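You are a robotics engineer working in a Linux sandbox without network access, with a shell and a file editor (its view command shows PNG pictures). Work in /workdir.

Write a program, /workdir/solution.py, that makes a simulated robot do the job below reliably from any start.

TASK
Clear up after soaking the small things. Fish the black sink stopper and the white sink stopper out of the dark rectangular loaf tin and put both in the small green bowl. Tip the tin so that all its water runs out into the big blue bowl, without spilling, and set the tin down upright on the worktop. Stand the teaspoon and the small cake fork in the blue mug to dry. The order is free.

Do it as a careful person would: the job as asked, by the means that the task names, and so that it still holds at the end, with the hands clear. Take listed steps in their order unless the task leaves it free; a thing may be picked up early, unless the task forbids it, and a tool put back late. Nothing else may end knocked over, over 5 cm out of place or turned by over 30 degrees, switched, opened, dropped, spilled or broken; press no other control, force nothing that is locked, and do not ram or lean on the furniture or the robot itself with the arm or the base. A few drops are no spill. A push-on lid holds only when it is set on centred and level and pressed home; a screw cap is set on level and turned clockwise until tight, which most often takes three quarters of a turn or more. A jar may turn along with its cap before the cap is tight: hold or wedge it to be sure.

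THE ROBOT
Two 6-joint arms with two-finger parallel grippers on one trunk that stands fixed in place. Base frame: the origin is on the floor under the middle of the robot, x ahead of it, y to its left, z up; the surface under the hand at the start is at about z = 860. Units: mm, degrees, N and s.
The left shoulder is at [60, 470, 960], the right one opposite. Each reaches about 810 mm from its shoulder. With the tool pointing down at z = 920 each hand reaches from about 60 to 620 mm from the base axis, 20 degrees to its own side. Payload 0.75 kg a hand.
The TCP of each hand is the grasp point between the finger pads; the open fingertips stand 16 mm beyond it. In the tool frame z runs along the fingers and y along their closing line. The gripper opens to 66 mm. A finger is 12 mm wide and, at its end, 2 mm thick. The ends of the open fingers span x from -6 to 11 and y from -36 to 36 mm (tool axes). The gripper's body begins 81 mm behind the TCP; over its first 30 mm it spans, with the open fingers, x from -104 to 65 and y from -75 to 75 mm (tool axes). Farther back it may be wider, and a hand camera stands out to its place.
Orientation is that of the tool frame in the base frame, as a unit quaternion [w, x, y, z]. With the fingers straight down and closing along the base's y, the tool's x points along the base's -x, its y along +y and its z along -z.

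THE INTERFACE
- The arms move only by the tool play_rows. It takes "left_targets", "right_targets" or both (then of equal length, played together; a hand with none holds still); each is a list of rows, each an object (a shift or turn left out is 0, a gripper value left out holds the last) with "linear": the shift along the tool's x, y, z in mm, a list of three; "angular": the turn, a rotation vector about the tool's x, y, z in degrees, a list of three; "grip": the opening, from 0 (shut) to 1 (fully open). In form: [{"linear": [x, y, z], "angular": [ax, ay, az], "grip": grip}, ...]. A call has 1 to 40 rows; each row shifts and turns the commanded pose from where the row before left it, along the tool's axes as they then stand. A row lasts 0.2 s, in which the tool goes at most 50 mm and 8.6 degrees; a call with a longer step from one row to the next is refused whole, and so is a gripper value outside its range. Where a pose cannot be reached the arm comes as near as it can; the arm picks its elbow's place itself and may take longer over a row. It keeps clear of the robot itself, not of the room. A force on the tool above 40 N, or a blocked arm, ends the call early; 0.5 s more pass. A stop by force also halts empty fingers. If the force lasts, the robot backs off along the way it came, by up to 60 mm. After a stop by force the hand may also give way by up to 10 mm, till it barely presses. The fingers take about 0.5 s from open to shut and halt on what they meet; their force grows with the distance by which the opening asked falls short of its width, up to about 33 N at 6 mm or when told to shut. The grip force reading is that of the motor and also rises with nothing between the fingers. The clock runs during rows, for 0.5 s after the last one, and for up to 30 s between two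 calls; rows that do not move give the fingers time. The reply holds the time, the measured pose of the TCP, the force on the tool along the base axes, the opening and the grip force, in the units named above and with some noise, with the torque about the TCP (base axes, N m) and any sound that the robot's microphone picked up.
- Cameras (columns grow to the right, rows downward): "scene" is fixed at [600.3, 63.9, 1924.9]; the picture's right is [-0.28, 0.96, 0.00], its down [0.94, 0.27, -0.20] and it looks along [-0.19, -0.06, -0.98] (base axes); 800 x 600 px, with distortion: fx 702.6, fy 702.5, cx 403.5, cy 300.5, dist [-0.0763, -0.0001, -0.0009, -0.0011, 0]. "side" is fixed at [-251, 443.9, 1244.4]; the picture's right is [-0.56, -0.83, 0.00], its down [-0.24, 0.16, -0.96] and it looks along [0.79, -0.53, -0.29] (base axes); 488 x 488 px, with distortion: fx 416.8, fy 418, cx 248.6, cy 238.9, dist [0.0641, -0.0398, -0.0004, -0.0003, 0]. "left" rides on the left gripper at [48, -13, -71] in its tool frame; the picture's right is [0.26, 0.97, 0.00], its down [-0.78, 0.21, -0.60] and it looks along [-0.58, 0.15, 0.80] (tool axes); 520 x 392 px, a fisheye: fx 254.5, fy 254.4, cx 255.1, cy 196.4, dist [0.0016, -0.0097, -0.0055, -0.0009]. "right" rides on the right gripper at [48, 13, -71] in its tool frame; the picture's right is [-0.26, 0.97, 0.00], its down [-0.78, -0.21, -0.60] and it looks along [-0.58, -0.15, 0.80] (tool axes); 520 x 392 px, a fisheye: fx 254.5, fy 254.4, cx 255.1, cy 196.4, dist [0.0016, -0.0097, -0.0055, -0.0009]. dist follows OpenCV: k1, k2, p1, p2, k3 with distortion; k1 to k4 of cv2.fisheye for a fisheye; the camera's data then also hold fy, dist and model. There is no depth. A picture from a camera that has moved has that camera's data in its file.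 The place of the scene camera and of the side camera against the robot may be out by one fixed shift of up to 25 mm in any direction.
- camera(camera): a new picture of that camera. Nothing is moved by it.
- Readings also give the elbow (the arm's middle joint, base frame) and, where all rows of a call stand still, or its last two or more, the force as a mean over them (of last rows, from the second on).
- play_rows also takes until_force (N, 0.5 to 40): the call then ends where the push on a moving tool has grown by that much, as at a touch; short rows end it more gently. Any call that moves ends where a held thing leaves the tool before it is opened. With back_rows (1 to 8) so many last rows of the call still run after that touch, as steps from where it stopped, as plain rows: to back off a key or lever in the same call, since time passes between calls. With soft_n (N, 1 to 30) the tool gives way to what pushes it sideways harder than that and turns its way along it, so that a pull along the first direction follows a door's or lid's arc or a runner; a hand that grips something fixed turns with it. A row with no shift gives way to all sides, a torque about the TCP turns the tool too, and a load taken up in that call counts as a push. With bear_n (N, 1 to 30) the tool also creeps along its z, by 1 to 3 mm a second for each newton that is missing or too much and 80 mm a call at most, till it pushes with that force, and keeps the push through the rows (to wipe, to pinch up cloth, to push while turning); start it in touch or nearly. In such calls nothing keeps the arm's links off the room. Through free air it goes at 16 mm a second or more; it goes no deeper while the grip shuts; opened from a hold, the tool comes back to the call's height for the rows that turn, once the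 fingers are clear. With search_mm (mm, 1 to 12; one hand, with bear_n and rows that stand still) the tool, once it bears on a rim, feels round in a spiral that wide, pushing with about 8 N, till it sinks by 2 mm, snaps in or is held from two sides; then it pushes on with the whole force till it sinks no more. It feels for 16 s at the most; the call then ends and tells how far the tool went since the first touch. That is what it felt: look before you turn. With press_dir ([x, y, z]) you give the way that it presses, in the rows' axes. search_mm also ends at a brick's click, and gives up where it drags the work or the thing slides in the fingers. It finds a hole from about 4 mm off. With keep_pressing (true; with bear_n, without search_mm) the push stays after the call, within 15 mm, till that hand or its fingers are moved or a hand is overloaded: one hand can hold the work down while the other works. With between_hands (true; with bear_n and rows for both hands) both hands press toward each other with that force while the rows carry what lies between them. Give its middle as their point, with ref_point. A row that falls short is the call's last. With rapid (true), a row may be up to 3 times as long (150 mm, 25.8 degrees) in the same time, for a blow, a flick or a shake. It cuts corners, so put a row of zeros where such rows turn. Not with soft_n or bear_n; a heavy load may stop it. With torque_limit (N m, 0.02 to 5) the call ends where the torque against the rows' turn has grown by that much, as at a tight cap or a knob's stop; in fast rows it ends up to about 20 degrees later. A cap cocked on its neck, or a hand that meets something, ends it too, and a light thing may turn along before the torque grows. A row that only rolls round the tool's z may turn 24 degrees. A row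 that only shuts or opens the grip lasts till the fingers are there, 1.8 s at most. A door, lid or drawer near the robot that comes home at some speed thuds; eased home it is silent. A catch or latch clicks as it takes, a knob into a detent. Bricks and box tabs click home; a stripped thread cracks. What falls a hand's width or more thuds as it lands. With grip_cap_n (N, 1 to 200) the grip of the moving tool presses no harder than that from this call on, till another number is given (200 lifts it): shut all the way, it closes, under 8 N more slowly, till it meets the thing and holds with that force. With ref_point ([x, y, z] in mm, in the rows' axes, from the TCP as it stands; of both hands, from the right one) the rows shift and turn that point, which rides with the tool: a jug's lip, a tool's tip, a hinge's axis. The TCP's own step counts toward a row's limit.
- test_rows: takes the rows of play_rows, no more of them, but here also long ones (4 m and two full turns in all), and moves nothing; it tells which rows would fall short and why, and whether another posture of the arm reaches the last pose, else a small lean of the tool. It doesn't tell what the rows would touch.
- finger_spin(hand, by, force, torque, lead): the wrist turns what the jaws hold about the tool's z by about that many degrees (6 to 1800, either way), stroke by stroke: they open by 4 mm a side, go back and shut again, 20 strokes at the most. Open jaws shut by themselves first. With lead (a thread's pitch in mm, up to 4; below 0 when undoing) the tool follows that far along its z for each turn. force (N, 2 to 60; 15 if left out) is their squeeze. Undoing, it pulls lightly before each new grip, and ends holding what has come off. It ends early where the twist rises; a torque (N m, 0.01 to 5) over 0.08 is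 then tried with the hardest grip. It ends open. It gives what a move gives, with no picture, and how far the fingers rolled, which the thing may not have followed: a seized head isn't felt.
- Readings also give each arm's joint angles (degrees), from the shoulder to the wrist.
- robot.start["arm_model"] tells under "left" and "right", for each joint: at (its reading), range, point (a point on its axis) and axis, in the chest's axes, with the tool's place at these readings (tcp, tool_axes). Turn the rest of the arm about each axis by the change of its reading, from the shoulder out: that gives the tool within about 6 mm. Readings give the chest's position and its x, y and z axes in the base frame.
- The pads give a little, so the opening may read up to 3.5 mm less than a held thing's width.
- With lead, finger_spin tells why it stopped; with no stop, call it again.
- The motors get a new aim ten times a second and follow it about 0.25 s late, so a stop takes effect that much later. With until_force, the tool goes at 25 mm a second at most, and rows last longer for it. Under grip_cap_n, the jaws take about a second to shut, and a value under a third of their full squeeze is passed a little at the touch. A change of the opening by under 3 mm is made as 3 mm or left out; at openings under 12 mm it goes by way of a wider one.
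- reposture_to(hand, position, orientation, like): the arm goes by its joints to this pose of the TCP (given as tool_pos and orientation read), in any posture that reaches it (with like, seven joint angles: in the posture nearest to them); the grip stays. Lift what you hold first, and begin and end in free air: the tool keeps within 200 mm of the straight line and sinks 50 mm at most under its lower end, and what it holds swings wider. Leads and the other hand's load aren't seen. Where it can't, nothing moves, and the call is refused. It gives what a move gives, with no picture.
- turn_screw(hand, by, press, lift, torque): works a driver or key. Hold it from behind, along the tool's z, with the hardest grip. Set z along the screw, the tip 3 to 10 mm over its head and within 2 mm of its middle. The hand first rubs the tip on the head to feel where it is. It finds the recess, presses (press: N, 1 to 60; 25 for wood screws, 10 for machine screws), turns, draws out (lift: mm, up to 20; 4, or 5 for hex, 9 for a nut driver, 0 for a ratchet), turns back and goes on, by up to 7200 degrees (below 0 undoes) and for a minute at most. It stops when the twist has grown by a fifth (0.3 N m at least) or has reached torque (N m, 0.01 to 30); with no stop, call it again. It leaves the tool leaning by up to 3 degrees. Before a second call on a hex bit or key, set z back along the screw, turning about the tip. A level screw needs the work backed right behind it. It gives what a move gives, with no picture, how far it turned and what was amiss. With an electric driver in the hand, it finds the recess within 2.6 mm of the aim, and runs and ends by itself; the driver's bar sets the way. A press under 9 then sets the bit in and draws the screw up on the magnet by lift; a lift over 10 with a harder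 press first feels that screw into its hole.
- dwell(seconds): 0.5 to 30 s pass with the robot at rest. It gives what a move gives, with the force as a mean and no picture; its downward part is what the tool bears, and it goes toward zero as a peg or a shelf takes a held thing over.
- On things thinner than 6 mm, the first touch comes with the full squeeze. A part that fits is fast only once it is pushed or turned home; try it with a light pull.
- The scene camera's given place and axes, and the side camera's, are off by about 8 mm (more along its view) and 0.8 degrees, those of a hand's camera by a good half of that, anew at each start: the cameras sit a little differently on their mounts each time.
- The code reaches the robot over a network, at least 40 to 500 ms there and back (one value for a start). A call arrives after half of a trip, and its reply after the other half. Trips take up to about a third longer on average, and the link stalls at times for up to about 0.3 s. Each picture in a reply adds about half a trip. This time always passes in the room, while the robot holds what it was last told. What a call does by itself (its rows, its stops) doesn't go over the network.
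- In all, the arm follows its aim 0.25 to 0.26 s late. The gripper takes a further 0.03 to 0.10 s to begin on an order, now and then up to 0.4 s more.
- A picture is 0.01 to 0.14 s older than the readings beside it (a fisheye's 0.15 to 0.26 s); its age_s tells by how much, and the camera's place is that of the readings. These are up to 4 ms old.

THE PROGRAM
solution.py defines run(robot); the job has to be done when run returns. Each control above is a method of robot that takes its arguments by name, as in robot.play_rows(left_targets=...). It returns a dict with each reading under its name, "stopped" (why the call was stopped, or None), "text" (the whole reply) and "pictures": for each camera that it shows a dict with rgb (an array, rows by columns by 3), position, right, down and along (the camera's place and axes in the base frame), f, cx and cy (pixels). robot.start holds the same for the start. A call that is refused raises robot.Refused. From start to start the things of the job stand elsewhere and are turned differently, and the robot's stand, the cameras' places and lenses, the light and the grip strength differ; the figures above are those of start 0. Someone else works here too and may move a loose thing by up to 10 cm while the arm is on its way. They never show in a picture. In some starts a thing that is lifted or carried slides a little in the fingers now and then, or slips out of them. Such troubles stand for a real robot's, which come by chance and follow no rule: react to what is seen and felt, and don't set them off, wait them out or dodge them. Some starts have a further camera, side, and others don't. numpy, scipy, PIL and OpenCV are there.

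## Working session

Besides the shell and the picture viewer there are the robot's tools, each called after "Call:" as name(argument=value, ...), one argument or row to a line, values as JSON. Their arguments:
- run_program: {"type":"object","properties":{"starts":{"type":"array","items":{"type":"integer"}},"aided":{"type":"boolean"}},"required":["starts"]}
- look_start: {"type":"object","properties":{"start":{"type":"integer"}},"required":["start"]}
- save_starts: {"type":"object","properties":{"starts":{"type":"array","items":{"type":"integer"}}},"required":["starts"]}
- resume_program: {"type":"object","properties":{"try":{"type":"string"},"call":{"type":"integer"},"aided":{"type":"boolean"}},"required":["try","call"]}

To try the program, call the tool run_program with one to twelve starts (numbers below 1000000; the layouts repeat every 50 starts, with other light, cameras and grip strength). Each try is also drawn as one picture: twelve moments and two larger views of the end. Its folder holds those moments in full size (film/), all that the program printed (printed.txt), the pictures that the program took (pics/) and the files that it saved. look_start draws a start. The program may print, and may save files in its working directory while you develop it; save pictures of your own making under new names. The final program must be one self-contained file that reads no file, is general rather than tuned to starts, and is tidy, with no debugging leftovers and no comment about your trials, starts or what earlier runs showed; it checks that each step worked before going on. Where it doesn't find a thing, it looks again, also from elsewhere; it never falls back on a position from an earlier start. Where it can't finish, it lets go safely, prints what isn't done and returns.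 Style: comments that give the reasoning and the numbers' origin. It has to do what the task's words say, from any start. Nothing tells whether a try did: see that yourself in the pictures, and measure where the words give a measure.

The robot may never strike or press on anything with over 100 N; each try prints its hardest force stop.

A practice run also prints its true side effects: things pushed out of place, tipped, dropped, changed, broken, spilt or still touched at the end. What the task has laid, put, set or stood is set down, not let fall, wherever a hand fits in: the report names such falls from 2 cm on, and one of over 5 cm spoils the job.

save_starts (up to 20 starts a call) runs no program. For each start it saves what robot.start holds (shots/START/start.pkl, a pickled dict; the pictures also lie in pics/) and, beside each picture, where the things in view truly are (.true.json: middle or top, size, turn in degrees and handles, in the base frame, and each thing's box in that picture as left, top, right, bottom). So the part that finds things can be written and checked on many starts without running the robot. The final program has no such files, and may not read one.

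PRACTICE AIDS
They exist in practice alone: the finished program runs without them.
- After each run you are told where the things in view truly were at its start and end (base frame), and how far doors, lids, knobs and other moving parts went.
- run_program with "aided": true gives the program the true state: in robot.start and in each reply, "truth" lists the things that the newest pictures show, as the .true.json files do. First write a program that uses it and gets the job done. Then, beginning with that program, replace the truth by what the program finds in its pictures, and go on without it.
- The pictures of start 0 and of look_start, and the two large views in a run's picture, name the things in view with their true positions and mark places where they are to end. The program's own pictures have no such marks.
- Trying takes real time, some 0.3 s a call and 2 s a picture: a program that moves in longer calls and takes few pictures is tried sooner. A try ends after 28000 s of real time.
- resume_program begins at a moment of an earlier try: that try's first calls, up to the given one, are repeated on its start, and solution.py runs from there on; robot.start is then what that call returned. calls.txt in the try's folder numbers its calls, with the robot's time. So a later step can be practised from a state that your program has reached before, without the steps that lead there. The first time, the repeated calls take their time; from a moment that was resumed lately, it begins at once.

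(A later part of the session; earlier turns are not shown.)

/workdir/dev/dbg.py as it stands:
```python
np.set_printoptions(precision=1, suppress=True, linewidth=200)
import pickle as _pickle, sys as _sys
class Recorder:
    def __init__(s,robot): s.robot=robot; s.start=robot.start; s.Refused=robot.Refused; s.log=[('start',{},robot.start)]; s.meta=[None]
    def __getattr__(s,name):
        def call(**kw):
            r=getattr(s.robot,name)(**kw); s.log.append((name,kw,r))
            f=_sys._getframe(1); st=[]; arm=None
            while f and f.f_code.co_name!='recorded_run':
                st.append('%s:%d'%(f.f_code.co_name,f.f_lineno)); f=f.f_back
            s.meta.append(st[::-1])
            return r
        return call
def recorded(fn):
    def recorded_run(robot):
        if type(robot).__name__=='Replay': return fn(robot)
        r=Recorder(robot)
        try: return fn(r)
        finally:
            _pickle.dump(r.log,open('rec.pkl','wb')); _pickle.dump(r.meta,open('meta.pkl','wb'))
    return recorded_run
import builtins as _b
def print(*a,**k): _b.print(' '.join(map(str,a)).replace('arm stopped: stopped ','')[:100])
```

```bash
cd /workdir/dev && cat build.sh && ./build.sh && cd /workdir && wc -l solution.py && python3 -m py_compile solution.py && grep -n -i -E "Recorder|pickle|open\(|truth|imwrite|\.save|debug|start 0|trial" solution.py; head -60 solution.py
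```

```text
#!/bin/bash
# build.sh extra.py : library parts 1..N plus an experiment
cd /workdir; cat src/p[0-9]*.py ${1:+dev/dbg.py dev/$1} > solution.py; [ -n "$1" ] && echo "run=recorded(run)" >> solution.py; python -m py_compile solution.py && wc -l solution.py
1578 solution.py
1578 solution.py
565:        def draw(trial):
566:            points = [apply(placed(trial[name]), edges[name]) for name in edges]
567:            return picture.project(self.camera(camera, picture, trial), np.concatenate(points, 1))
"""Clear up after soaking: stoppers into the small bowl, water into the big one, cutlery into the mug.

Every thing is found by its outline. The arms read their poses a centimetre and some degrees off,
so each picture also corrects a model of the arms, and each approach is checked from close by.
Grips and paths are chosen as the cheapest of many, by the arm's strain and the room that is left.
After each chore the scene camera has to see its result; otherwise the chore is tried again.
"""

import contextlib
import copy
import itertools

import cv2
import numpy as np
from scipy.spatial.transform import Rotation

# ---------------------------------------------------------------------------------------------
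# Poses: 4 x 4 matrices in mm and degrees. All helpers also take stacks of them.
# ---------------------------------------------------------------------------------------------


def shift(x=0.0, y=0.0, z=0.0):
    v = np.stack(np.broadcast_arrays(x, y, z), -1)
    pose = np.tile(np.eye(4), v.shape[:-1] + (1, 1))
    pose[..., :3, 3] = v
    return pose


def turn(x=0.0, y=0.0, z=0.0):
    """The rotation with this rotation vector."""
    v = np.stack(np.broadcast_arrays(x, y, z), -1)
    pose = np.tile(np.eye(4), v.shape[:-1] + (1, 1))
    pose[..., :3, :3] = Rotation.from_rotvec(v.reshape(-1, 3), degrees=True).as_matrix().reshape(
        v.shape[:-1] + (3, 3))
    return pose


def placed(place):
    """The pose of a thing that stands at (x, y, yaw)."""
    return shift(place[0], place[1]) @ turn(z=place[2])


def inverse(pose):
    return np.linalg.inv(pose)


def origin(pose):
    return pose[..., :3, 3]


def moved_to(pose, point):
    """The same orientation at another place."""
    return shift(*np.moveaxis(point - origin(pose), -1, 0)) @ pose


def apply(pose, points):
    return points @ np.swapaxes(pose[..., :3, :3], -1, -2) + pose[..., None, :3, 3]


def rotation_vector(pose):
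```

```bash
cd /workdir && sed -n 60,520p solution.py
```

```text
def rotation_vector(pose):
    return Rotation.from_matrix(pose[..., :3, :3]).as_rotvec(degrees=True)


def nudged(pose, change):
    """Shifted by change[:3] and turned about its own origin by change[3:], in the outer axes."""
    return moved_to(turn(*change[3:]) @ pose, origin(pose) + change[:3])


def difference(pose, other):
    """The change for which nudged(other, change) is pose."""
    return np.r_[origin(pose) - origin(other), rotation_vector(pose @ inverse(other))]


def length(v):
    return np.linalg.norm(v, axis=-1)


def unit(v):
    return v / (length(v)[..., None] + 1e-12)


def bearing(v):
    return np.degrees(np.arctan2(v[..., 1], v[..., 0]))


def pointing(heading, lean=0.0, roll=0.0):
    """Tool down, its fingers swung by lean toward heading. At roll 0 the camera looks that way."""
    return turn(z=heading) @ turn(y=180.0 - lean) @ turn(z=roll)


# ---------------------------------------------------------------------------------------------
# The arms' kinematics, in closed form from the figures in robot.start["arm_model"].
# ---------------------------------------------------------------------------------------------

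SHOULDER = {"left": np.array([60.0, 470.0, 960.0]), "right": np.array([60.0, -470.0, 960.0])}
MIRROR = {"left": -1.0, "right": 1.0}
UPPER_ARM, FOREARM, HAND = 305.94, 300.0, 200.0
UPPER_ARM_CRANK = 11.31
# The joints' ranges, cut off short of where the elbow (at 11) and the wrist (at 0) are singular.
JOINT_LOW = np.array([-175.0, -104.0, 20.0, -175.0, 8.0, -175.0])
JOINT_HIGH = np.array([175.0, 70.0, 178.0, 175.0, 126.0, 175.0])


def links(side, q):
    """Elbow, wrist and tool pose at these joint angles."""
    q, s = np.moveaxis(q, -1, 0), MIRROR[side]
    elbow = (shift(*SHOULDER[side]) @ turn(z=s * q[0]) @ turn(y=q[1] + UPPER_ARM_CRANK)
             @ shift(z=UPPER_ARM))
    wrist = elbow @ turn(y=q[2] - 90.0 - UPPER_ARM_CRANK) @ shift(x=FOREARM)
    tool = wrist @ turn(x=s * q[3]) @ turn(y=q[4] + 90.0) @ turn(z=s * q[5]) @ shift(z=HAND)
    return elbow, wrist, tool


def forward(side, q):
    return links(side, q)[2]


def joints_for(side, tool):
    """Joint angles (elbow up) for a tool pose. For one out of reach the elbow is straight."""
    s = MIRROR[side]
    wrist = origin(tool) - HAND * tool[..., :3, 2] - SHOULDER[side]
    span = length(wrist)
    d = np.clip(span, 50.0, UPPER_ARM + FOREARM - 1e-6)
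    rise = np.degrees(np.arcsin(wrist[..., 2] / span))
    upper = np.degrees(np.arccos((UPPER_ARM**2 + d**2 - FOREARM**2) / (2 * UPPER_ARM * d)))
    slope = np.degrees(np.arccos((FOREARM**2 + d**2 - UPPER_ARM**2) / (2 * FOREARM * d))) - rise
    pitch = 90.0 - rise - upper - UPPER_ARM_CRANK
    w = turn(y=-slope) @ turn(z=-bearing(wrist)) @ tool
    q = [s * bearing(wrist), pitch, slope + 90.0 - pitch,
         s * np.degrees(np.arctan2(w[..., 1, 2], -w[..., 2, 2])),
         np.degrees(np.arccos(np.clip(w[..., 0, 2], -1, 1))),
         s * np.degrees(np.arctan2(w[..., 0, 1], -w[..., 0, 0]))]
    return np.stack(q, -1)


# ---------------------------------------------------------------------------------------------
# The things: their sizes as measured, and the edges by which they are recognised.
# ---------------------------------------------------------------------------------------------

WORKTOP = 860.0
TIN_HALF = np.array([125.0, 65.0])  # over the flange
TIN_TOP, TIN_FLOOR = 930.0, 864.0
KNOB_TOP = 890.0
SMALL_BOWL_FLOOR = 871.0
MUG_FLOOR = 867.0
CUTLERY_HALF = 70.0
STOPPERS = ("black stopper", "white stopper")
CUTLERY = ("spoon", "fork")
# Where each thing belongs; of the tin, its water.
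HOME = {**dict.fromkeys(STOPPERS, "small bowl"), "tin": "big bowl", **dict.fromkeys(CUTLERY, "mug")}
# Radius and top of the round vessels. The plate is only a landmark and an obstacle.
ROUND = {"big bowl": (124.0, 959.6), "small bowl": (74.0, 927.4), "mug": (38.6, 954.7),
         "plate": (100.2, 879.8)}
VESSELS = ("tin", *ROUND)
# The vessels as obstacles: the shape's offset along their x axis, half sizes and corner radius of
# its rim, its height, and how far the inner wall lies within the rim's outer edge, as a polynomial
# of the share of the depth (None: solid). The mug's x axis points to its handle.
OBSTACLES = [("tin", 0, TIN_HALF - 17.6, 17.6, TIN_TOP, [12, 8]),
             ("big bowl", 0, 0, 124, 960, [75, 5, 4]),
             ("small bowl", 0, 0, 74, 928, [50, 5, 4]),
             ("mug", 0, 0, 40, 955, None),
             ("mug", 52, [15, 0], 9, 946, None),
             ("plate", 0, 0, 100, 884, None)]
BESIDE_TIN = OBSTACLES[1:]
STANDING_CUTLERY = [("mug", 0, 0, 56, 1000, None)]  # it may lean to any side
MUG_HANDLE = np.array([(55, 0, 940), (63, 0, 933), (67, 0, 920), (66, 0, 905)], float)


def edge(corners, spacing):
    """Points and tangents along a line whose left side, seen from above, is the brighter one."""
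    corners = np.asarray(corners, float)
    run = np.r_[0.0, np.cumsum(length(np.diff(corners, axis=0)))]
    at = (np.arange(round(run[-1] / spacing)) + 0.5) * run[-1] / round(run[-1] / spacing)
    points = [np.stack([np.interp(at + d, run, c) for c in corners.T], -1) for d in (-0.5, 0.5)]
    return np.stack([(points[0] + points[1]) / 2, unit(points[1] - points[0])], 1)


def arc(radius, z, first=0.0, last=360.0, centre=(0.0, 0.0)):
    a = np.radians(np.linspace(first, last, 91))
    return np.c_[centre[0] + radius * np.cos(a), centre[1] + radius * np.sin(a), z + 0 * a]


def tin_flange():
    x, y = TIN_HALF - 17.6  # the corners' radius
    corners = [arc(17.6, 928.5, 90 * k, 90 * k + 90, c)
               for k, c in enumerate([(x, y), (-x, y), (-x, -y), (x, -y)])]
    return np.concatenate(corners + [corners[0][:1]])


def mirrored(profile):
    """The closed outline of a piece of cutlery from (x, half width, z), head toward +x."""
    profile = np.array(profile, float)
    return np.concatenate([profile * [1, -1, 1], profile[::-1], profile[:1] * [1, -1, 1]])


SPOON_PROFILE = [(-70, 2.5, 864), (-66, 5, 865), (-45, 5, 868), (0, 3, 870), (22, 2.6, 869),
                 (26, 7, 868), (33, 12, 868), (46, 14.5, 868), (59, 12, 868), (67, 7, 868),
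                 (70, 2, 868)]
FORK_PROFILE = [(-69, 3.5, 863), (-58, 6, 863), (-30, 5.2, 863), (22, 2.6, 863), (23, 10, 863),
                (37, 10, 863), (60, 8.5, 864), (69, 8, 865)]
OUTLINE = {name: edge(arc(radius, top), 5 + radius / 25) for name, (radius, top) in ROUND.items()}
OUTLINE.update({
    "tin": edge(tin_flange(), 8),
    "black stopper": np.r_[edge(arc(23.8, 870)[::-1], 5), edge(arc(7.5, KNOB_TOP - 1), 5)],
    "white stopper": edge(arc(23.8, 870), 5),
    "spoon": edge(mirrored(SPOON_PROFILE), 4),
    "fork": edge(mirrored(FORK_PROFILE), 4),
})
# The turn after which a thing looks the same again.
PERIOD = {"tin": 180, "spoon": 360, "fork": 360}

# One finger's silhouette as the hand camera sees it: tool x, y beyond the pad, tool z.
FINGER_OUTLINE = np.array([
    (14.97, 16.7, -20), (12.61, 11.43, -8), (10.11, 6.61, 4), (7.87, 0.4, 16.54),
    (-1.87, 0, 15.46), (-6.17, 1.17, 4), (-11.17, 2.54, -10), (-16.69, 4.08, -25),
    (-22.67, 5.69, -42)])
# All that a finger may cover in its camera's picture, in the same terms.
FINGER_COVER = np.array([
    (10, -1, 19), (-4, -1, 18), (-28, 4, -52), (-28, 4, -70), (-20, 45, -70), (22, 45, -62),
    (23, 34, -42), (16, 17, -20), (10, -1, 19)], float)


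def both_fingers(outline, opening):
    """The line on either finger, run so that the camera sees the room on its left."""
    line = outline + [0, opening / 2, 0]
    return line[::-1], line * [1, -1, 1]


def hand_balls(opening):
    """The hand as balls (x, y, z, radius) in its tool frame: either finger, and the rest."""
    finger = np.array([(3, 1, 13, 4), (2, 3, 3, 8), (1, 7, -15, 13), (-11, 16, -45, 13),
                       (11, 16, -45, 13), (-12, 15, -62, 15), (12, 15, -62, 15)], float)
    finger[:, 1] += opening / 2
    # Within the box that the robot's description gives, the body is a cross: the fingers' rail,
    # 44 mm wide, and across it a bracket on one side and the camera on the other.
    rail = [(x, y, z, 9) for x in (-17, 17) for y in np.linspace(-70, 70, 9) for z in (-90, -102)]
    bracket = [(x, y, -96, 16) for x in (-89, -65, -40) for y in (-12, 12)]
    camera, wrist = [(48, -13, -76, 20), (48, 13, -76, 20)], [(0, 0, -150, 55), (0, 0, -200, 50)]
    return finger, finger * [1, -1, 1, 1], np.array(rail + bracket + camera + wrist, float)


# ---------------------------------------------------------------------------------------------
# Pictures
# ---------------------------------------------------------------------------------------------


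def sample(image, pixels):
    pixels = pixels.astype(np.float32)
    return cv2.remap(image, pixels[..., 0], pixels[..., 1], cv2.INTER_LINEAR)


def edge_directions(image, faint):
    """The gradient as a unit vector, fading out below the slope `faint`: blind to brightness."""
    slope = np.dstack([cv2.Sobel(image, -1, 1, 0), cv2.Sobel(image, -1, 0, 1)]) / 8
    return slope / np.sqrt((slope**2).sum(-1, keepdims=True) + faint**2)


def doubled(directions):
    """Directions and, beside them, the same at twice the angle, which a reversal leaves as it is."""
    x, y = directions[..., 0], directions[..., 1]
    return np.stack([x, y, x * x - y * y, 2 * x * y], -1)


class Picture:
    """One picture with its lens; `clear` marks the pixels that show the room."""

    def __init__(self, data):
        self.rgb = data["rgb"].astype(np.float32)
        axes = np.array([data["right"], data["down"], data["along"]]).T
        self.given = shift(*data["position"])
        self.given[:3, :3] = Rotation.from_matrix(axes).as_matrix()
        self.focal = np.array([data["f"], data.get("fy", data["f"])])
        self.centre = np.array([data["cx"], data["cy"]])
        self.dist = np.array(data.get("dist", [0.0] * 5))
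        self.fisheye = data.get("model") == "fisheye"
        # Whiteness parts white rims from blue and green walls. Its root evens out the grain.
        white = (self.rgb.mean(-1) + self.rgb.min(-1)) / 2
        self.tone = cv2.GaussianBlur(np.sqrt(255 * white), (0, 0), 0.8)
        self.clear = np.zeros(white.shape, np.float32)
        self.clear[3:-3, 3:-3] = 1
        if self.fisheye:  # the lens's image circle ends just beyond one focal length
            rows, columns = np.indices(white.shape)
            self.clear *= np.hypot(columns - self.centre[0], rows - self.centre[1]) < self.focal[0]

    def project(self, camera, points):
        x, y, z = np.moveaxis(apply(inverse(camera), points), -1, 0)
        k = self.dist
        if self.fisheye:
            r = np.hypot(x, y) + 1e-9
            t = np.minimum(np.arctan2(r, z), 1.45)
            gain = t * np.polyval([*k[3::-1], 1], t * t) / r
            return np.stack([x * gain, y * gain], -1) * self.focal + self.centre
        x, y = x / np.maximum(z, 1), y / np.maximum(z, 1)
        r2 = np.minimum(x * x + y * y, 2.0)
        gain = np.polyval([k[4], k[1], k[0], 1], r2)
        return np.stack([x * gain + 2 * k[2] * x * y + k[3] * (r2 + 2 * x * x),
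                         y * gain + k[2] * (r2 + 2 * y * y) + 2 * k[3] * x * y],
                        -1) * self.focal + self.centre

    def hide(self, pixels):
        """Take this polygon as covered, and 4 pixels around it."""
        polygon = [np.round(pixels).astype(np.int32)]
        cv2.polylines(self.clear, polygon, True, 0, 8)
        cv2.fillPoly(self.clear, polygon, 0)

    def hide_balls(self, camera, balls):
        """Take the hull of these balls (x, y, z, radius) as covered."""
        corners = np.array(list(itertools.product([-1, 1], repeat=3)))
        around = np.r_[np.eye(3), -np.eye(3), unit(corners)]
        points = (balls[:, None, :3] + balls[:, None, 3:] * around).reshape(-1, 3)
        self.hide(cv2.convexHull(self.project(camera, points).astype(np.float32)))

    def shows(self, pixels):
        return sample(self.clear, pixels[None])[0] > 0.99

    def edges(self, pixels, toward_bright, reach):
        """Offset and strength (0 to 1) of the best rising edge within `reach` of each pixel."""
        at = np.arange(-reach - 1.5, reach + 1.6, 0.5)
        tones = sample(self.tone, pixels[:, None] + toward_bright[:, None] * at[:, None])
        slope, at = (tones[:, 4:] - tones[:, :-4]) / 2, at[2:-2]
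        peak = (slope[:, 1:-1] >= slope[:, :-2]) & (slope[:, 1:-1] > slope[:, 2:])
        best = np.argmax(slope[:, 1:-1] * peak * np.exp(-0.5 * (at[1:-1] / reach)**2), 1)
        i = np.arange(len(best))
        before, top, after = slope[i, best], slope[i, best + 1], slope[i, best + 2]
        offset = at[best + 1] + 0.25 * (before - after) / np.minimum(before - 2 * top + after, -1e-6)
        valid = peak[i, best] & self.shows(pixels)
        # Grain makes slopes of about 1 tone a pixel; from 4 on an edge counts in full.
        return np.where(valid, offset, 0), valid * np.clip((top - 0.8) / 3.2, 0, 1)

    def unlikeness(self, camera, name, place):
        """What is taken off a match for colours beside its outline that the thing wouldn't show."""
        if name not in ("tin", *CUTLERY):
            return 0.0
        points, tangents = OUTLINE[name].swapaxes(0, 1)
        line = points + (-15 if name == "tin" else 7) * apply(turn(z=-90), tangents)
        pixels = self.project(camera, apply(placed(place), line))
        colours = sample(cv2.GaussianBlur(np.sqrt(255 * self.rgb), (0, 0), 1), pixels[None])[0]
        colours = np.array(sorted(colours[self.shows(pixels)], key=sum))
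        if len(colours) < 10:
            return 1.0
        if name == "tin":  # inside it has half the tone of white things, unlike a strip of tiled floor
            return float(np.median(colours) > 0.65 * np.percentile(self.tone, 98))
        # Cutlery has bare worktop all round, unlike a sponge's edge or a brush's handle. The wood's
        # grain and shadows stay within 18 tones.
        worktop = np.median(colours[:len(colours) // 2], 0)
        return np.mean(np.abs(colours - worktop).max(-1) > 18) / 2

    def search(self, camera, name, low, high, pull=0.0):
        """The best matches (score, x, y, yaw) of a thing's outline between these corners.

        The picture is laid flat on the outline's plane. The score is the mean agreement of the
        edge directions, 1 at the most. A rim that stands before something brighter counts as 0,
        and what is covered counts against it from a third on. Each mm away from the middle costs
        `pull`, which decides where an outline could slide.
        """
        cell = 2.0
        points, tangents = OUTLINE[name][:, 0], OUTLINE[name][:, 1]
        level = np.median(points[:, 2])
        half = int(length(points[:, :2]).max() / cell) + 4
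        xs, ys = (np.arange(a - half * cell, b + half * cell, cell) for a, b in zip(low, high))
        pixels = self.project(camera, np.stack(np.broadcast_arrays(xs, ys[:, None], level), -1))
        clear = (sample(self.clear, pixels) > 0.99).astype(np.float32)
        flat = cv2.GaussianBlur(sample(self.tone, pixels), (0, 0), 0.8)
        field = doubled(edge_directions(flat, 2.0)) * clear[..., None]
        eye, middle = origin(camera), np.add(low, high) / 2
        best = np.full((2, len(ys) - 2 * half, len(xs) - 2 * half), -1.0)
        for yaw in np.arange(0, PERIOD.get(name, 1), 4.0):
            # Points above the plane are drawn where the camera sees them on it.
            spots = apply(turn(z=yaw), points)[:, :2]
            spots += (middle - eye[:2]) * (points[:, 2:] - level) / (eye[2] - level)
            column, row = np.clip(np.round(spots / cell).astype(int) + half, 0, 2 * half).T
            stencil = np.zeros((2 * half + 1, 2 * half + 1, 5), np.float32)
            normals = np.c_[doubled(apply(turn(z=yaw + 90), tangents)) / 2, np.ones(len(points))]
            np.add.at(stencil, (row, column), normals / len(points))
            match = cv2.matchTemplate(field, np.ascontiguousarray(stencil[..., :4]), cv2.TM_CCORR)
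            share = cv2.matchTemplate(clear, np.ascontiguousarray(stencil[..., 4]), cv2.TM_CCORR)
            score = match / np.maximum(share, 0.67)
            best = np.where(score > best[0], [score, np.full_like(score, yaw)], best)
        xs, ys = np.meshgrid(xs[half:-half], ys[half:-half])
        score = best[0] - pull * np.hypot(xs - middle[0], ys - middle[1])
        peaks = (score == cv2.dilate(score, np.ones((15, 15)))) & (score > 0.5)
        found = np.stack([score, xs, ys, best[1]], -1)[peaks]
        return found[np.argsort(-found[:, 0])][:8]


# ---------------------------------------------------------------------------------------------
# What is known of the room. The cameras and the arms are each off by a centimetre and some
# degrees, so their errors are estimated along with the things' places, in one Kalman filter
# that is fed with the edges of the things, whose sizes and heights are known.
# ---------------------------------------------------------------------------------------------


class Estimate:
    """Mean and covariance of named groups of unknowns."""

    def __init__(self):
        self.slots, self.mean, self.cov = {}, np.zeros(0), np.zeros((0, 0))

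    def __getitem__(self, name):
        return self.mean[self.slots[name]]

    def __contains__(self, name):
        return name in self.slots

    def fade(self, name, keep, spread):
        """Keep this share of a group's value and let it wander by `spread`."""
        i = self.slots[name]
        self.mean[i] *= keep
        self.cov[i] *= keep
        self.cov[:, i] *= keep
        self.cov[i, i] += np.square(spread)

    def put(self, name, value, spread):
        """Set a group anew, unrelated to all the others."""
        if name not in self:
            self.slots[name] = len(self.mean) + np.arange(len(value))
            self.mean, self.cov = np.pad(self.mean, (0, len(value))), np.pad(self.cov, (0, len(value)))
        self.fade(name, 0, spread)
        self.mean[self.slots[name]] = value

    def at(self, mean):
        other = copy.copy(self)
        other.mean = mean
        return other

    def fitted(self, picture, draw, names, rough=True, faint=1.5):
        """The estimate after matching edges, and for each edge point whether it was found.

        draw(estimate) gives the pixels of the edge points and of a step along each edge. It
        depends on the groups in `names`. The unknowns u count standard deviations.
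        """
        root = np.linalg.cholesky(self.cov)

        def outline(u):
            pixels, ahead = draw(self.at(self.mean + root @ u))
            return pixels, unit(ahead - pixels)[:, ::-1] * [1, -1]

        def slopes(u):
            mean = self.mean + root @ u
            used = np.concatenate([self.slots[name] for name in names])
            here = draw(self.at(mean))[0]
            steps = [draw(self.at(mean + step))[0] - here for step in 0.01 * np.eye(len(mean))[used]]
            return np.stack(steps, -1) / 0.01 @ root[used]

        u = np.zeros(len(self.mean))
        if rough:
            # Edges are only caught from a few pixels off. So first try a grid, 3 pixels fine and
            # 3 deviations wide, along the three ways in which the drawing is most likely off.
            (pixels, normals), slope = outline(u), slopes(u)
            across = np.einsum("pi,piu->pu", normals, slope)
            _, spreads, ways = np.linalg.svd(across / np.sqrt(len(pixels)), full_matrices=False)
            steps = [np.linspace(-3, 3, 2 * min(int(s) + 1, 14) + 1) for s in spreads[:3]]
            grid = np.array(list(itertools.product(*steps)))
            tried = pixels + np.einsum("piw,gw->gpi", slope @ ways[:3].T, grid)
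            field = edge_directions(cv2.GaussianBlur(picture.tone, (0, 0), 1.5), faint)
            agreement = (sample(field * picture.clear[..., None], tried) * normals).sum(-1)
            u = grid[np.argmax(agreement.clip(0).mean(-1) - 0.004 * (grid**2).sum(1))] @ ways[:3]

        slope = slopes(u)
        for reach in (6, 4, 3, 2):
            pixels, normals = outline(u)
            offsets, strengths = picture.edges(pixels, normals, reach)
            across = np.einsum("pi,piu->pu", normals, slope)
            seen = offsets + across @ u
            for _ in range(4):
                # Cauchy weights drop stray edges. An edge point counts as good to 1 pixel, though
                # it scatters less, since its neighbours share its bias.
                misses = seen - across @ u
                weights = strengths / (1 + (3 * misses / reach)**2)
                information = np.eye(len(u)) + across.T @ (weights[:, None] * across)
                u = np.linalg.solve(information, across.T @ (weights * seen))
        result = copy.deepcopy(self)
        result.mean = self.mean + root @ u
        result.cov = root @ np.linalg.solve(information, root.T)
        return result, (np.abs(misses) < 1.5) & (strengths > 0.15)


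LEAST_VIEW = 0.3  # the share of an outline that has to be in view to tell anything


class World:
    # What the joint offsets leave unexplained of a hand's pose (mm, degrees): flex and play.
    FLEX = np.array([1.5, 1.5, 1.5, 0.35, 0.35, 0.35])

    def __init__(self, start):
        self.known = Estimate()
        self.mount, self.last_joints = {}, {}
        self.lying = set()  # the things that stand or lie where they were last seen
        # The spreads are those that the robot's description gives for its cameras and joints.
        self.known.put("scene", np.zeros(6), [16, 16, 18, 0.8, 0.8, 0.8])
        for side in SHOULDER:
            self.mount[side] = inverse(read_pose(start, side)) @ Picture(start["pictures"][side]).given
            self.last_joints[side] = joints_for(side, read_pose(start, side))
            self.known.put((side, "mount"), np.zeros(6), [5, 3, 5, 0.4, 0.4, 0.4])
            self.known.put((side, "joints"), np.zeros(6), [1.3, 1.3, 1.3, 4, 4, 4])
            self.known.put((side, "foot"), np.zeros(3), [2.5, 2.5, 2.5])
            self.known.put((side, "flex"), np.zeros(6), self.FLEX)

    def __getitem__(self, name):
        """A thing's pose on the worktop, at z = 0."""
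        return placed(self.known[name])

    def outline(self, name):
        """The points of a thing's outline in the room."""
        return apply(self[name], OUTLINE[name][:, 0])

    def true_tool(self, side, q, known=None):
        known = known or self.known
        tool = nudged(forward(side, q + known[side, "joints"]), known[side, "flex"])
        return shift(*known[side, "foot"]) @ tool

    def read_joints(self, side, tool):
        """The joint readings at which the tool truly has this pose."""
        tool = nudged(shift(*-self.known[side, "foot"]) @ tool, -self.known[side, "flex"])
        return joints_for(side, tool) - self.known[side, "joints"]

    def arm_moved(self, side, q):
        """Flex that was seen in one posture says little of a posture 40 degrees away."""
        keep = np.exp(-length(q - self.last_joints[side]) / 40 - 0.02)
        self.known.fade((side, "flex"), keep, self.FLEX * np.sqrt(1 - keep**2))
```

```bash
cd /workdir && sed -n 520,1040p solution.py
```

```text
        self.known.fade((side, "flex"), keep, self.FLEX * np.sqrt(1 - keep**2))
        self.last_joints[side] = q

    def lens(self, side, known=None):
        """The hand camera's pose in its tool frame."""
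        return nudged(self.mount[side], (known or self.known)[side, "mount"])

    def camera(self, name, picture, known=None):
        known = known or self.known
        if name not in SHOULDER:
            return nudged(picture.given, known[name])
        q = joints_for(name, picture.given @ inverse(self.mount[name]))
        return self.true_tool(name, q, known) @ self.lens(name, known)

    def fit_mount(self, side, picture, opening):
        """Learn how the camera sits on the hand from the fingers' silhouettes."""
        edges = np.concatenate([edge(line, 3) for line in both_fingers(FINGER_OUTLINE, opening)])

        def draw(known):
            return picture.project(self.lens(side, known), np.cumsum(edges, 1).swapaxes(0, 1))

        # Against the wall the silhouette is far stronger than the edges within the fingers.
        known, found = self.known.fitted(picture, draw, [(side, "mount")], faint=15.0)
        if found.mean() > 0.6:
            self.known = known
        return found.mean()

    def in_view(self, camera, picture, name):
        """Which points of a thing's outline the picture should show."""
        eye, points = self.camera(camera, picture), self.outline(name)
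        # From flatter than 17 degrees a rim can't be told from the wall below it.
        return picture.shows(picture.project(eye, points)) & (unit(origin(eye) - points)[:, 2] > 0.3)

    def fit_things(self, camera, picture, names, rough=True):
        """Learn from these things' edges in a picture. Tell for each what share of them was found.

        A thing that has been moved or is covered matches in few points. It is left out. If that
        goes for most of what is in view, the match as a whole is false and nothing is learnt.
        """
        edges, shares = {}, {}
        for name in sorted(names):
            good = self.in_view(camera, picture, name)
            if good.mean() > LEAST_VIEW:
                edges[name] = np.cumsum(OUTLINE[name][good], 1).swapaxes(0, 1)

        def draw(trial):
            points = [apply(placed(trial[name]), edges[name]) for name in edges]
            return picture.project(self.camera(camera, picture, trial), np.concatenate(points, 1))

        own = [camera] if camera not in SHOULDER else [
            (camera, group) for group in ("mount", "joints", "foot", "flex")]
        in_view = sum(points.shape[1] for points in edges.values())
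        while sum(points.shape[1] for points in edges.values()) > in_view / 2:
            result, found = self.known.fitted(picture, draw, own + list(edges), rough)
            parts = np.split(found, np.cumsum([e.shape[1] for e in edges.values()])[:-1])
            shares.update(zip(edges, map(np.mean, parts)))
            good = {name: edges[name] for name in edges if shares[name] > 0.5}
            if len(good) == len(edges):
                self.known = result
                return shares
            edges = good
        return {name: min(share, 0.5) for name, share in shares.items()}

    def note(self, name, place):
        """Take a thing's place from a search. If that is as expected, what was known is kept."""
        place = np.array(place)
        self.lying.add(name)
        if name in self.known:
            off, period = place - self.known[name], PERIOD.get(name)
            off[2] = (off[2] + period / 2) % period - period / 2 if period else 0
            if length(off[:2]) < 5 and abs(off[2]) < 5:
                self.known.fade(name, 1, [2, 2, 1 if name in PERIOD else 0])
                return
            place[2] = self.known[name][2] + off[2]
        self.known.put(name, place, [100, 100, 10 if name in PERIOD else 0.01])

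    def fit_mug_handle(self, camera, picture):
        """Turn the mug to where a narrow blue streak stands out from it."""
        turns = np.arange(0, 360, 5.0)
        points = apply(self["mug"] @ turn(z=turns), MUG_HANDLE)
        rgb = sample(picture.rgb, picture.project(self.camera(camera, picture), points))
        blue = ((rgb[..., 2] - rgb[..., 0]) / (rgb.sum(-1) + 30)).mean(-1)
        streak = blue - (np.roll(blue, 4) + np.roll(blue, -4)) / 2
        if streak.max() > 0.15:  # the handle makes 0.3, the mug's own wall under 0.1
            self.known.mean[self.known.slots["mug"][2]] += turns[np.argmax(streak)]

    def gaps(self, points, shapes=OBSTACLES):
        """How far each point is from the nearest vessel's wall, inside or outside of it."""
        gap = np.full(points.shape[:-1], 1000.0)
        for name, offset, half, radius, top, narrowing in shapes:
            if name not in self.lying:
                continue
            local = apply(inverse(self[name] @ shift(offset)), points)
            beyond = np.abs(local[..., :2]) - half
            out = length(beyond.clip(0)) + beyond.max(-1).clip(None, 0) - radius
            above = local[..., 2] - top
            if narrowing is None:
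                here = np.hypot(out.clip(0), above.clip(0)) + np.maximum(out, above).clip(None, 0)
            else:
                within = -out - np.polyval(narrowing, above.clip(None, 0) / (WORKTOP - top))
                here = np.hypot(np.where(out < 0, within.clip(0), out), above.clip(0))
                here = np.where((out < 0) & (above < 0), within, here)
            gap = np.minimum(gap, here)
        return gap


def read_pose(reply, side):
    pose = shift(*reply[side + "_tool_pos"])
    pose[:3, :3] = Rotation.from_quat(np.roll(reply[side + "_orientation"], -1)).as_matrix()
    return pose


# ---------------------------------------------------------------------------------------------
# Moving an arm. Poses are true poses in the room; the World turns them into the arm's own terms.
# ---------------------------------------------------------------------------------------------

FULL_OPENING = 66.0
EMPTY_OPENING = 0.2  # empty fingers read 0; a handle that has rolled onto its edge still reads 0.7
CLEAR_HEIGHT = 1010.0  # above the vessels and above cutlery that stands in the mug
EASY_SPAN = 560.0  # from shoulder to wrist, with the elbow still bent by 45 degrees
# Each term of a plan's cost reaches about 1 where it begins to matter. This cost rules a plan out.
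TOO_COSTLY = 100.0


class Setback(Exception):
    """A step did not work out; it may be tried again."""


class Stopped(Setback):
    """The arm was stopped by force."""


class Slipped(Setback):
    """The fingers have lost what they held."""


class Moved(Setback):
    """A thing is no longer where it was seen."""


class Lost(Setback):
    """No camera finds a thing."""


class Plan:
    """The cheapest of some options. `further` adds to an option's cost and is slow to reckon."""

    def __init__(self, options, costs, further=lambda option: 0.0):
        self.cost, self.option = TOO_COSTLY, None
        for i in np.argsort(costs):
            if costs[i] >= self.cost:
                break
            cost = costs[i] + further(options[i])
            if cost < self.cost:
                self.cost, self.option = cost, options[i]

    def best(self, what):
        if self.option is None:
            raise Setback(f"there is no way to {what}")
        return self.option


def between(first, last, shares):
    change = difference(last, first)
    return np.array([nudged(first, change * share) for share in shares])


def shortage(margin, least, ample):
    """A cost: 0 for an ample margin, rising to 1 at the least one, and TOO_COSTLY below that."""
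    return np.clip((ample - margin) / (ample - least), 0, None)**2 + TOO_COSTLY * (margin < least)


def choices(**values):
    """All combinations of these values, as one array for each."""
    return [a.ravel() for a in np.meshgrid(*values.values(), indexing="ij")]


def carried(pose, balls):
    return np.c_[apply(pose, balls[:, :3]), balls[:, 3]]


class Arm:
    def __init__(self, robot, world, side):
        self.robot, self.world, self.side = robot, world, side
        self.read(robot.start)
        self.command = self.q  # the joint angles that the next row starts from
        self.trim = np.zeros(6)  # what is added to them to make up for sag and friction
        self.load = np.zeros((0, 4))  # what is held, as balls in the tool frame
        self.taken_at = None  # the tool's pose at which that was taken
        self.mishaps = []  # joint angles at which something went wrong

    def read(self, reply):
        self.q = joints_for(self.side, read_pose(reply, self.side))
        self.opening = reply[self.side + "_grip_width"]
        self.world.arm_moved(self.side, self.q)

    @property
    def tool(self):
        return self.world.true_tool(self.side, self.q)

    def play(self, joints, opening=None, rest=0):
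        """Run through these joint angles, one set a row, and then rest for some rows."""
        joints = [self.command, *joints]
        joints += joints[-1:] * rest
        poses = forward(self.side, np.array(joints))
        rows = [{"linear": origin(step).tolist(), "angular": rotation_vector(step).tolist()}
                for step in inverse(poses[:-1]) @ poses[1:]]
        if opening is not None:
            rows[0]["grip"] = opening / FULL_OPENING
        for first in range(0, len(rows), 40):
            part = rows[first:first + 40]
            reply = self.robot.play_rows(**{self.side + "_targets": part})
            self.read(reply)
            self.command = joints[first + len(part)]
            if reply["stopped"]:  # the next row then starts from the measured pose
                self.command, self.trim = self.q, np.zeros(6)
            if len(self.load) and self.opening < EMPTY_OPENING:
                self.load = self.load[:0]
                raise Slipped(f"it has slipped out of the {self.side} hand")
            if reply["stopped"]:
                self.mishaps.append(self.q)
                raise Stopped(f"the {self.side} arm {reply['stopped']}")
            lag = difference(read_pose(reply, self.side), poses[first + len(part)])
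            if length(lag[:3]) > 60 or length(lag[3:]) > 12:  # twice the sag under the full tin
                raise Setback(f"the {self.side} arm doesn't follow")

    def follow(self, joints, speed, spin, **options):
        """Run along finely spaced joint angles at up to speed mm/s and spin degrees/s."""
        joints = np.r_[[self.command], np.clip(joints + self.trim, JOINT_LOW, JOINT_HIGH)]
        poses = forward(self.side, joints)
        steps = inverse(poses[:-1]) @ poses[1:]
        spans = np.maximum(length(origin(steps)) / speed, length(rotation_vector(steps)) / spin)
        times = np.r_[0, np.cumsum(spans + 1e-6)]
        # Rows last 0.2 s. The first and last three are shorter, for a soft start and stop.
        count = int(np.ceil(times[-1] / 0.2)) + 3
        pace = np.minimum(np.minimum(np.arange(count), np.arange(count)[::-1]) + 0.7, 3.7)
        moments = np.cumsum(pace) / pace.sum() * times[-1]
        self.play(np.stack([np.interp(moments, times, q) for q in joints.T], -1), **options)

    def lowest(self, poses):
        """The height of the lowest point of hand and load."""
        balls = np.concatenate([*hand_balls(self.opening), self.load])
        return (apply(poses, balls[:, :3])[..., 2] - balls[:, 3]).min(-1)

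    def swing(self, pose, speed=200.0, spin=38.0, **options):
        """Go to a pose by turning each joint evenly, but without dipping down on the way."""
        self.trim = np.zeros(6)
        joints = np.linspace(self.command, self.world.read_joints(self.side, pose), 40)
        poses = self.world.true_tool(self.side, joints)
        lowest = self.lowest(poses)
        lift = (min(CLEAR_HEIGHT + 15, lowest[0], lowest[-1]) - lowest).clip(0)
        self.follow(self.world.read_joints(self.side, shift(z=lift) @ poses), speed, spin, **options)

    def glide(self, poses, speed=100.0, spin=25.0, **options):
        """Go in straight lines through one pose or several."""
        first = self.world.true_tool(self.side, self.command - self.trim)
        poses = [first, *np.reshape(poses, (-1, 4, 4))]
        path = [between(a, b, np.linspace(0, 1, 13)) for a, b in zip(poses, poses[1:])]
        joints = np.r_[[self.command], self.world.read_joints(self.side, np.concatenate(path))]
        # A joint that would pass half a turn waits at the end of its range.
        self.follow(np.unwrap(joints, axis=0, period=360)[1:], speed, spin, **options)

    def retrim(self):
        """Aim beyond by as much as each joint now trails. That stays alike while it goes one way."""
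        self.trim = np.clip(self.command - self.q, -6, 6)

    def above(self, pose, height):
        """A pose this much higher, and up to 80 mm nearer where the elbow would be nearly straight."""
        pose = shift(z=height) @ pose
        wrist = origin(pose) - HAND * pose[:3, 2] - SHOULDER[self.side]
        excess = length(wrist[:2]) - np.sqrt(max(EASY_SPAN**2 - wrist[2]**2, 0))
        return shift(*-np.clip(excess, 0, 80) * unit(wrist[:2])) @ pose

    def rise(self):
        """Go up till hand and load are above everything."""
        for _ in range(3):
            tool = self.tool
            missing = CLEAR_HEIGHT - self.lowest(tool)
            if missing <= 0:
                return
            self.retrim()
            # On turning upward the joints trail the other way, which costs some 20 mm.
            self.glide([shift(z=max(missing - 30, 0)) @ tool, self.above(tool, missing + 30)])

    def ease_off(self):
        """Stop pressing, by aiming at where the arm is. Its friction keeps it there."""
        self.trim = np.zeros(6)
        self.follow(self.q[None], speed=60, spin=25)

    def touch_down(self, pose):
        """From just above, lower the fingertips onto the surface that they should meet at `pose`."""
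        for depth in (4, 7, 10, 13):
            self.glide(shift(z=-depth) @ pose, speed=30)
            # The force reading is mostly friction. A hand that stays 3 mm above its aim tells more.
            if origin(self.tool)[2] - origin(pose)[2] + depth > 3:
                break
        self.ease_off()  # fingers that press would scrape as they shut

    def lower(self, pose):
        """Lower the load till it stands, at `pose` or, if it has slid in the fingers, before that."""
        with contextlib.suppress(Stopped):
            for height in (95, 55, 35, 20, 7, -6):
                if height < origin(self.tool)[2] - origin(pose)[2]:
                    self.retrim()
                    self.glide(shift(z=height) @ pose, speed=25 + height / 2)
                    # In free air a sinking hand trails by 8 mm at the most.
                    aimed, reached = origin(forward(self.side, np.array([self.command, self.q])))
                    if reached[2] - aimed[2] > 12:
                        self.ease_off()
                        return

    def grip(self, opening):
        self.play([], opening=opening, rest=2)

    def strain(self, poses):
        """What these poses cost: much near the end of a joint's range, or with a straight elbow.

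        There the joints' friction alone reads as a force near the 40 N that stop the arm. Postures
        near a mishap cost more too, so that the next attempt is a different one.
        """
        q = self.world.read_joints(self.side, poses)
        return (shortage(np.minimum(q - JOINT_LOW, JOINT_HIGH - q).min(-1), 3, 25)
                + 3 * shortage(q[..., 2], 28, 68)
                + sum(2 * np.exp(-(length(q - mishap) / 12)**2) for mishap in self.mishaps))

    def crowding(self, poses, opening, shapes=OBSTACLES):
        """What these poses cost for bringing the hand near the vessels or the worktop.

        The fingertips are guided to 2 mm, so 12 mm is ample for them. A few degrees of error move
        the hand's body by a centimetre, so it wants 28 mm.
        """
        *fingers, body = hand_balls(opening)
        fingers = np.concatenate(fingers)
        near = self.world.gaps(apply(poses, fingers[:, :3]), shapes) - fingers[:, 3]
        centres = apply(poses, body[:, :3])
        # Low clutter that isn't looked for stands up to 20 mm above the worktop.
        far = np.minimum(self.world.gaps(centres, shapes), centres[..., 2] - WORKTOP - 20) - body[:, 3]
        return 2 * shortage(near.min(-1), 0, 12) + 4 * shortage(far.min(-1), 0, 28)

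    def parts(self):
        """The arm's links and hand as groups of balls in the room."""
        elbow, wrist, _ = links(self.side, self.q + self.world.known[self.side, "joints"])
        joints = np.c_[[SHOULDER[self.side], origin(elbow), origin(wrist)], [70, 60, 55]]
        hand = [carried(self.tool, balls) for balls in hand_balls(self.opening)]
        return [joints[:2], joints[1:], *hand]


# ---------------------------------------------------------------------------------------------
# Finding things, and bringing a hand to them
# ---------------------------------------------------------------------------------------------

REACH = 780.0  # from a shoulder, along the worktop
REACHED = ((250.0, -620.0), (REACH, 620.0))  # the corners of the part of it that is searched
PLAN_SLACK = 15.0  # a thing may be this far off before the room that a plan has left is used up
# An outline scores 0.75 to 1 on its own thing. Elsewhere it stays under 0.65; the mug's small circle
# under 0.7, and the large circles under 0.5.
GOOD_MATCH = {**dict.fromkeys(OUTLINE, 0.68),
              "mug": 0.74, "small bowl": 0.62, "big bowl": 0.6, "plate": 0.6}
# More is asked of a thing that should no longer be lying about, and at a spot that has led to a
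# setback, so that a false match drops out.
DOUBT = 0.06
# Hand poses that together show the worktop, each with its wrist bent another way: the arm's heading
# and the hand's beyond that, both toward the robot's middle, and the hand's lean.
OUTLOOKS = ((35, -5, 20), (10, 50, 15), (62, -55, 15), (55, 5, 25), (25, 0, -10), (0, -10, 20))


class Lookout:
    def __init__(self, robot):
        self.robot = robot
        self.world = World(robot.start)
        self.arms = {side: Arm(robot, self.world, side) for side in SHOULDER}
        self.scene = None  # the scene camera's last picture
        self.done = set()  # the things that have been brought where they belong
        self.faults = []  # what has gone wrong for good
        self.doubted = {name: [] for name in OUTLINE}  # for each thing, the spots of its setbacks

    def check_mount(self, arm):
        """Hold the fingers up before the bright wall, to see where the camera sits on the hand."""
        for heading, lean in ((10, 65), (25, 75), (-10, 55), (0, 85)):
            arm.swing(shift(*SHOULDER[arm.side]) @ turn(z=heading) @ shift(320, 0, 250)
                      @ pointing(0, lean), rest=1, opening=FULL_OPENING)
            picture = Picture(self.robot.camera(camera=arm.side)["pictures"][arm.side])
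            if self.world.fit_mount(arm.side, picture, arm.opening) > 0.9:
                return

    def outlooks(self, arm):
        """Bring the hand to each of the outlooks in turn."""
        inward = MIRROR[arm.side]
        for heading, gaze, lean in OUTLOOKS:
            arm.swing(shift(*SHOULDER[arm.side]) @ turn(z=heading * inward) @ shift(340, 0, 170)
                      @ pointing(gaze * inward, lean), rest=1)
            yield

    def calibrate(self):
        """Learn the arms' errors from afar, where many things are in view and none can be mistaken."""
        for arm in self.arms.values():
            self.check_mount(arm)
            self.park(arm)
        self.survey()
        for side, arm in self.arms.items():
            good_views = 0
            for _ in self.outlooks(arm):
                shares = self.world.fit_things(side, self.picture(side), self.world.lying)
                good_views += sum(share > 0.7 for share in shares.values()) >= 2
                if good_views == 3:
                    break
            self.park(arm)

    def park(self, arm):
        """Out to the arm's own side, in front of the worktop and out of the scene camera's way."""
        heading = -25 * MIRROR[arm.side]
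        pose = shift(*SHOULDER[arm.side]) @ turn(z=heading) @ shift(210, 0, 190) @ pointing(0)
        if length(origin(pose) - origin(arm.tool)) > 50:
            arm.rise()
            arm.swing(pose, opening=None if len(arm.load) else FULL_OPENING)

    def picture(self, camera):
        """A new picture, with the robot and what it holds marked as covered."""
        picture = Picture(self.robot.camera(camera=camera)["pictures"][camera])
        eye = self.world.camera(camera, picture)
        for side, arm in self.arms.items():
            if side == camera:
                for line in both_fingers(FINGER_COVER, arm.opening):
                    picture.hide(picture.project(self.world.lens(side), edge(line, 6)[:, 0]))
            elif camera == "scene":
                self.scene = picture
                for balls in arm.parts():
                    picture.hide_balls(eye, balls)
            if len(arm.load) and camera in (side, "scene"):
                picture.hide_balls(eye, carried(arm.tool, arm.load))
        return picture

    def survey(self, camera="scene", names=tuple(OUTLINE)):
        """Search a picture all over for these things, and tell which of them it shows."""
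        world, picture = self.world, self.picture(camera)
        if camera in SHOULDER:
            world.fit_things(camera, picture, world.lying - set(names))
        seen = set()
        # The large vessels come first: they set the picture's scale right for the smaller things.
        for group in (("tin", "big bowl", "plate"), ("small bowl", "mug"), STOPPERS, CUTLERY):
            eye = world.camera(camera, picture)
            if group == CUTLERY:  # a bright rim looks much like a handle
                for name in world.lying & set(VESSELS):
                    picture.hide_balls(eye, carried(world[name], vessel_balls(name)))
            found = self.tell_apart(picture, eye, [name for name in group if name in names])
            for name, place in found.items():
                world.note(name, place)
            world.fit_things(camera, picture, found, rough=False)
            seen.update(found)
        if "mug" in seen:
            world.fit_mug_handle(camera, picture)
        return seen

    def tell_apart(self, picture, eye, names):
        """The places of these things: the best matches that don't share one spot."""
        options = []
        for name in names:
            # At a fixed score a thing may also be out of sight.
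            options.append([(GOOD_MATCH[name] + DOUBT * (name in self.done - {"tin"}), name, None)])
            for score, *place in picture.search(eye, name, *REACHED):
                if self.plausible(name, place, eye, names):
                    score -= DOUBT * any(length(place[:2] - spot) < 25 for spot in self.doubted[name])
                    options[-1].append((score - picture.unlikeness(eye, name, place), name, place))

        def total(pick):
            things = [option[1:] for option in pick if option[2] is not None]
            apart = not any(coincide(*a, *b) for a, b in itertools.combinations(things, 2))
            return apart * sum(option[0] for option in pick)

        best = max(itertools.product(*options), key=total)
        return {name: place for _, name, place in best if place is not None}

    def is_free(self, name, place, sought):
        """Whether a place isn't that of another thing, apart from those that are being sought."""
        others = self.world.lying - set(sought)
        return not any(coincide(name, place, other, self.world.known[other]) for other in others)

    def plausible(self, name, place, eye, sought):
        """Loose things don't lie on a vessel's rim, nor are they sought where they belong."""
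        spot = np.array(place[:2])
        # From flatter than 30 degrees anything is drawn out into a streak.
        if unit(origin(eye) - [*spot, WORKTOP])[2] < 0.5:
            return False
        if min(length(spot - shoulder[:2]) for shoulder in SHOULDER.values()) > REACH:
            return False
        if name in VESSELS:
            return True
        if not self.is_free(name, place, [*sought, *VESSELS]):
            return False
        home = HOME[name]
        if home in self.world.lying and length(spot - origin(self.world[home])[:2]) < ROUND[home][0]:
            return False
        return self.world.gaps(np.r_[spot, KNOB_TOP][None])[0] > 5

    def find(self, *names):
        """See where everything is. What the scene camera misses of these, the hands look for."""
        missing = set(names) - self.survey()
        for side, arm in self.arms.items():
            for _ in self.outlooks(arm) if missing else ():
                missing -= self.survey(side, missing)
                if not missing:
                    break
            self.park(arm)
        if missing:
            raise Lost(f"no camera finds the {' and the '.join(sorted(missing))}")

    def in_tin(self, name):
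        """Whether a thing that hasn't been put away was last seen in the tin, or never seen."""
        if name in self.done or name not in self.world.known or "tin" not in self.world.known:
            return name not in self.done
        return all(np.abs(origin(inverse(self.world["tin"]) @ self.world[name])[:2]) < TIN_HALF)

    def inside(self, vessel):
        """The tones that the scene camera last saw through a round vessel's mouth."""
        radius, top = ROUND[vessel]
        spots = np.stack(choices(x=np.linspace(-0.9, 0.9, 41), y=np.linspace(-0.9, 0.9, 41)), -1)
        spots = spots[length(spots) < 0.9] * radius
        points = apply(self.world[vessel], np.c_[spots, np.full(len(spots), top)])
        eye = self.world.camera("scene", self.scene)
        return sample(self.scene.tone, self.scene.project(eye, points[None]))[0]
```

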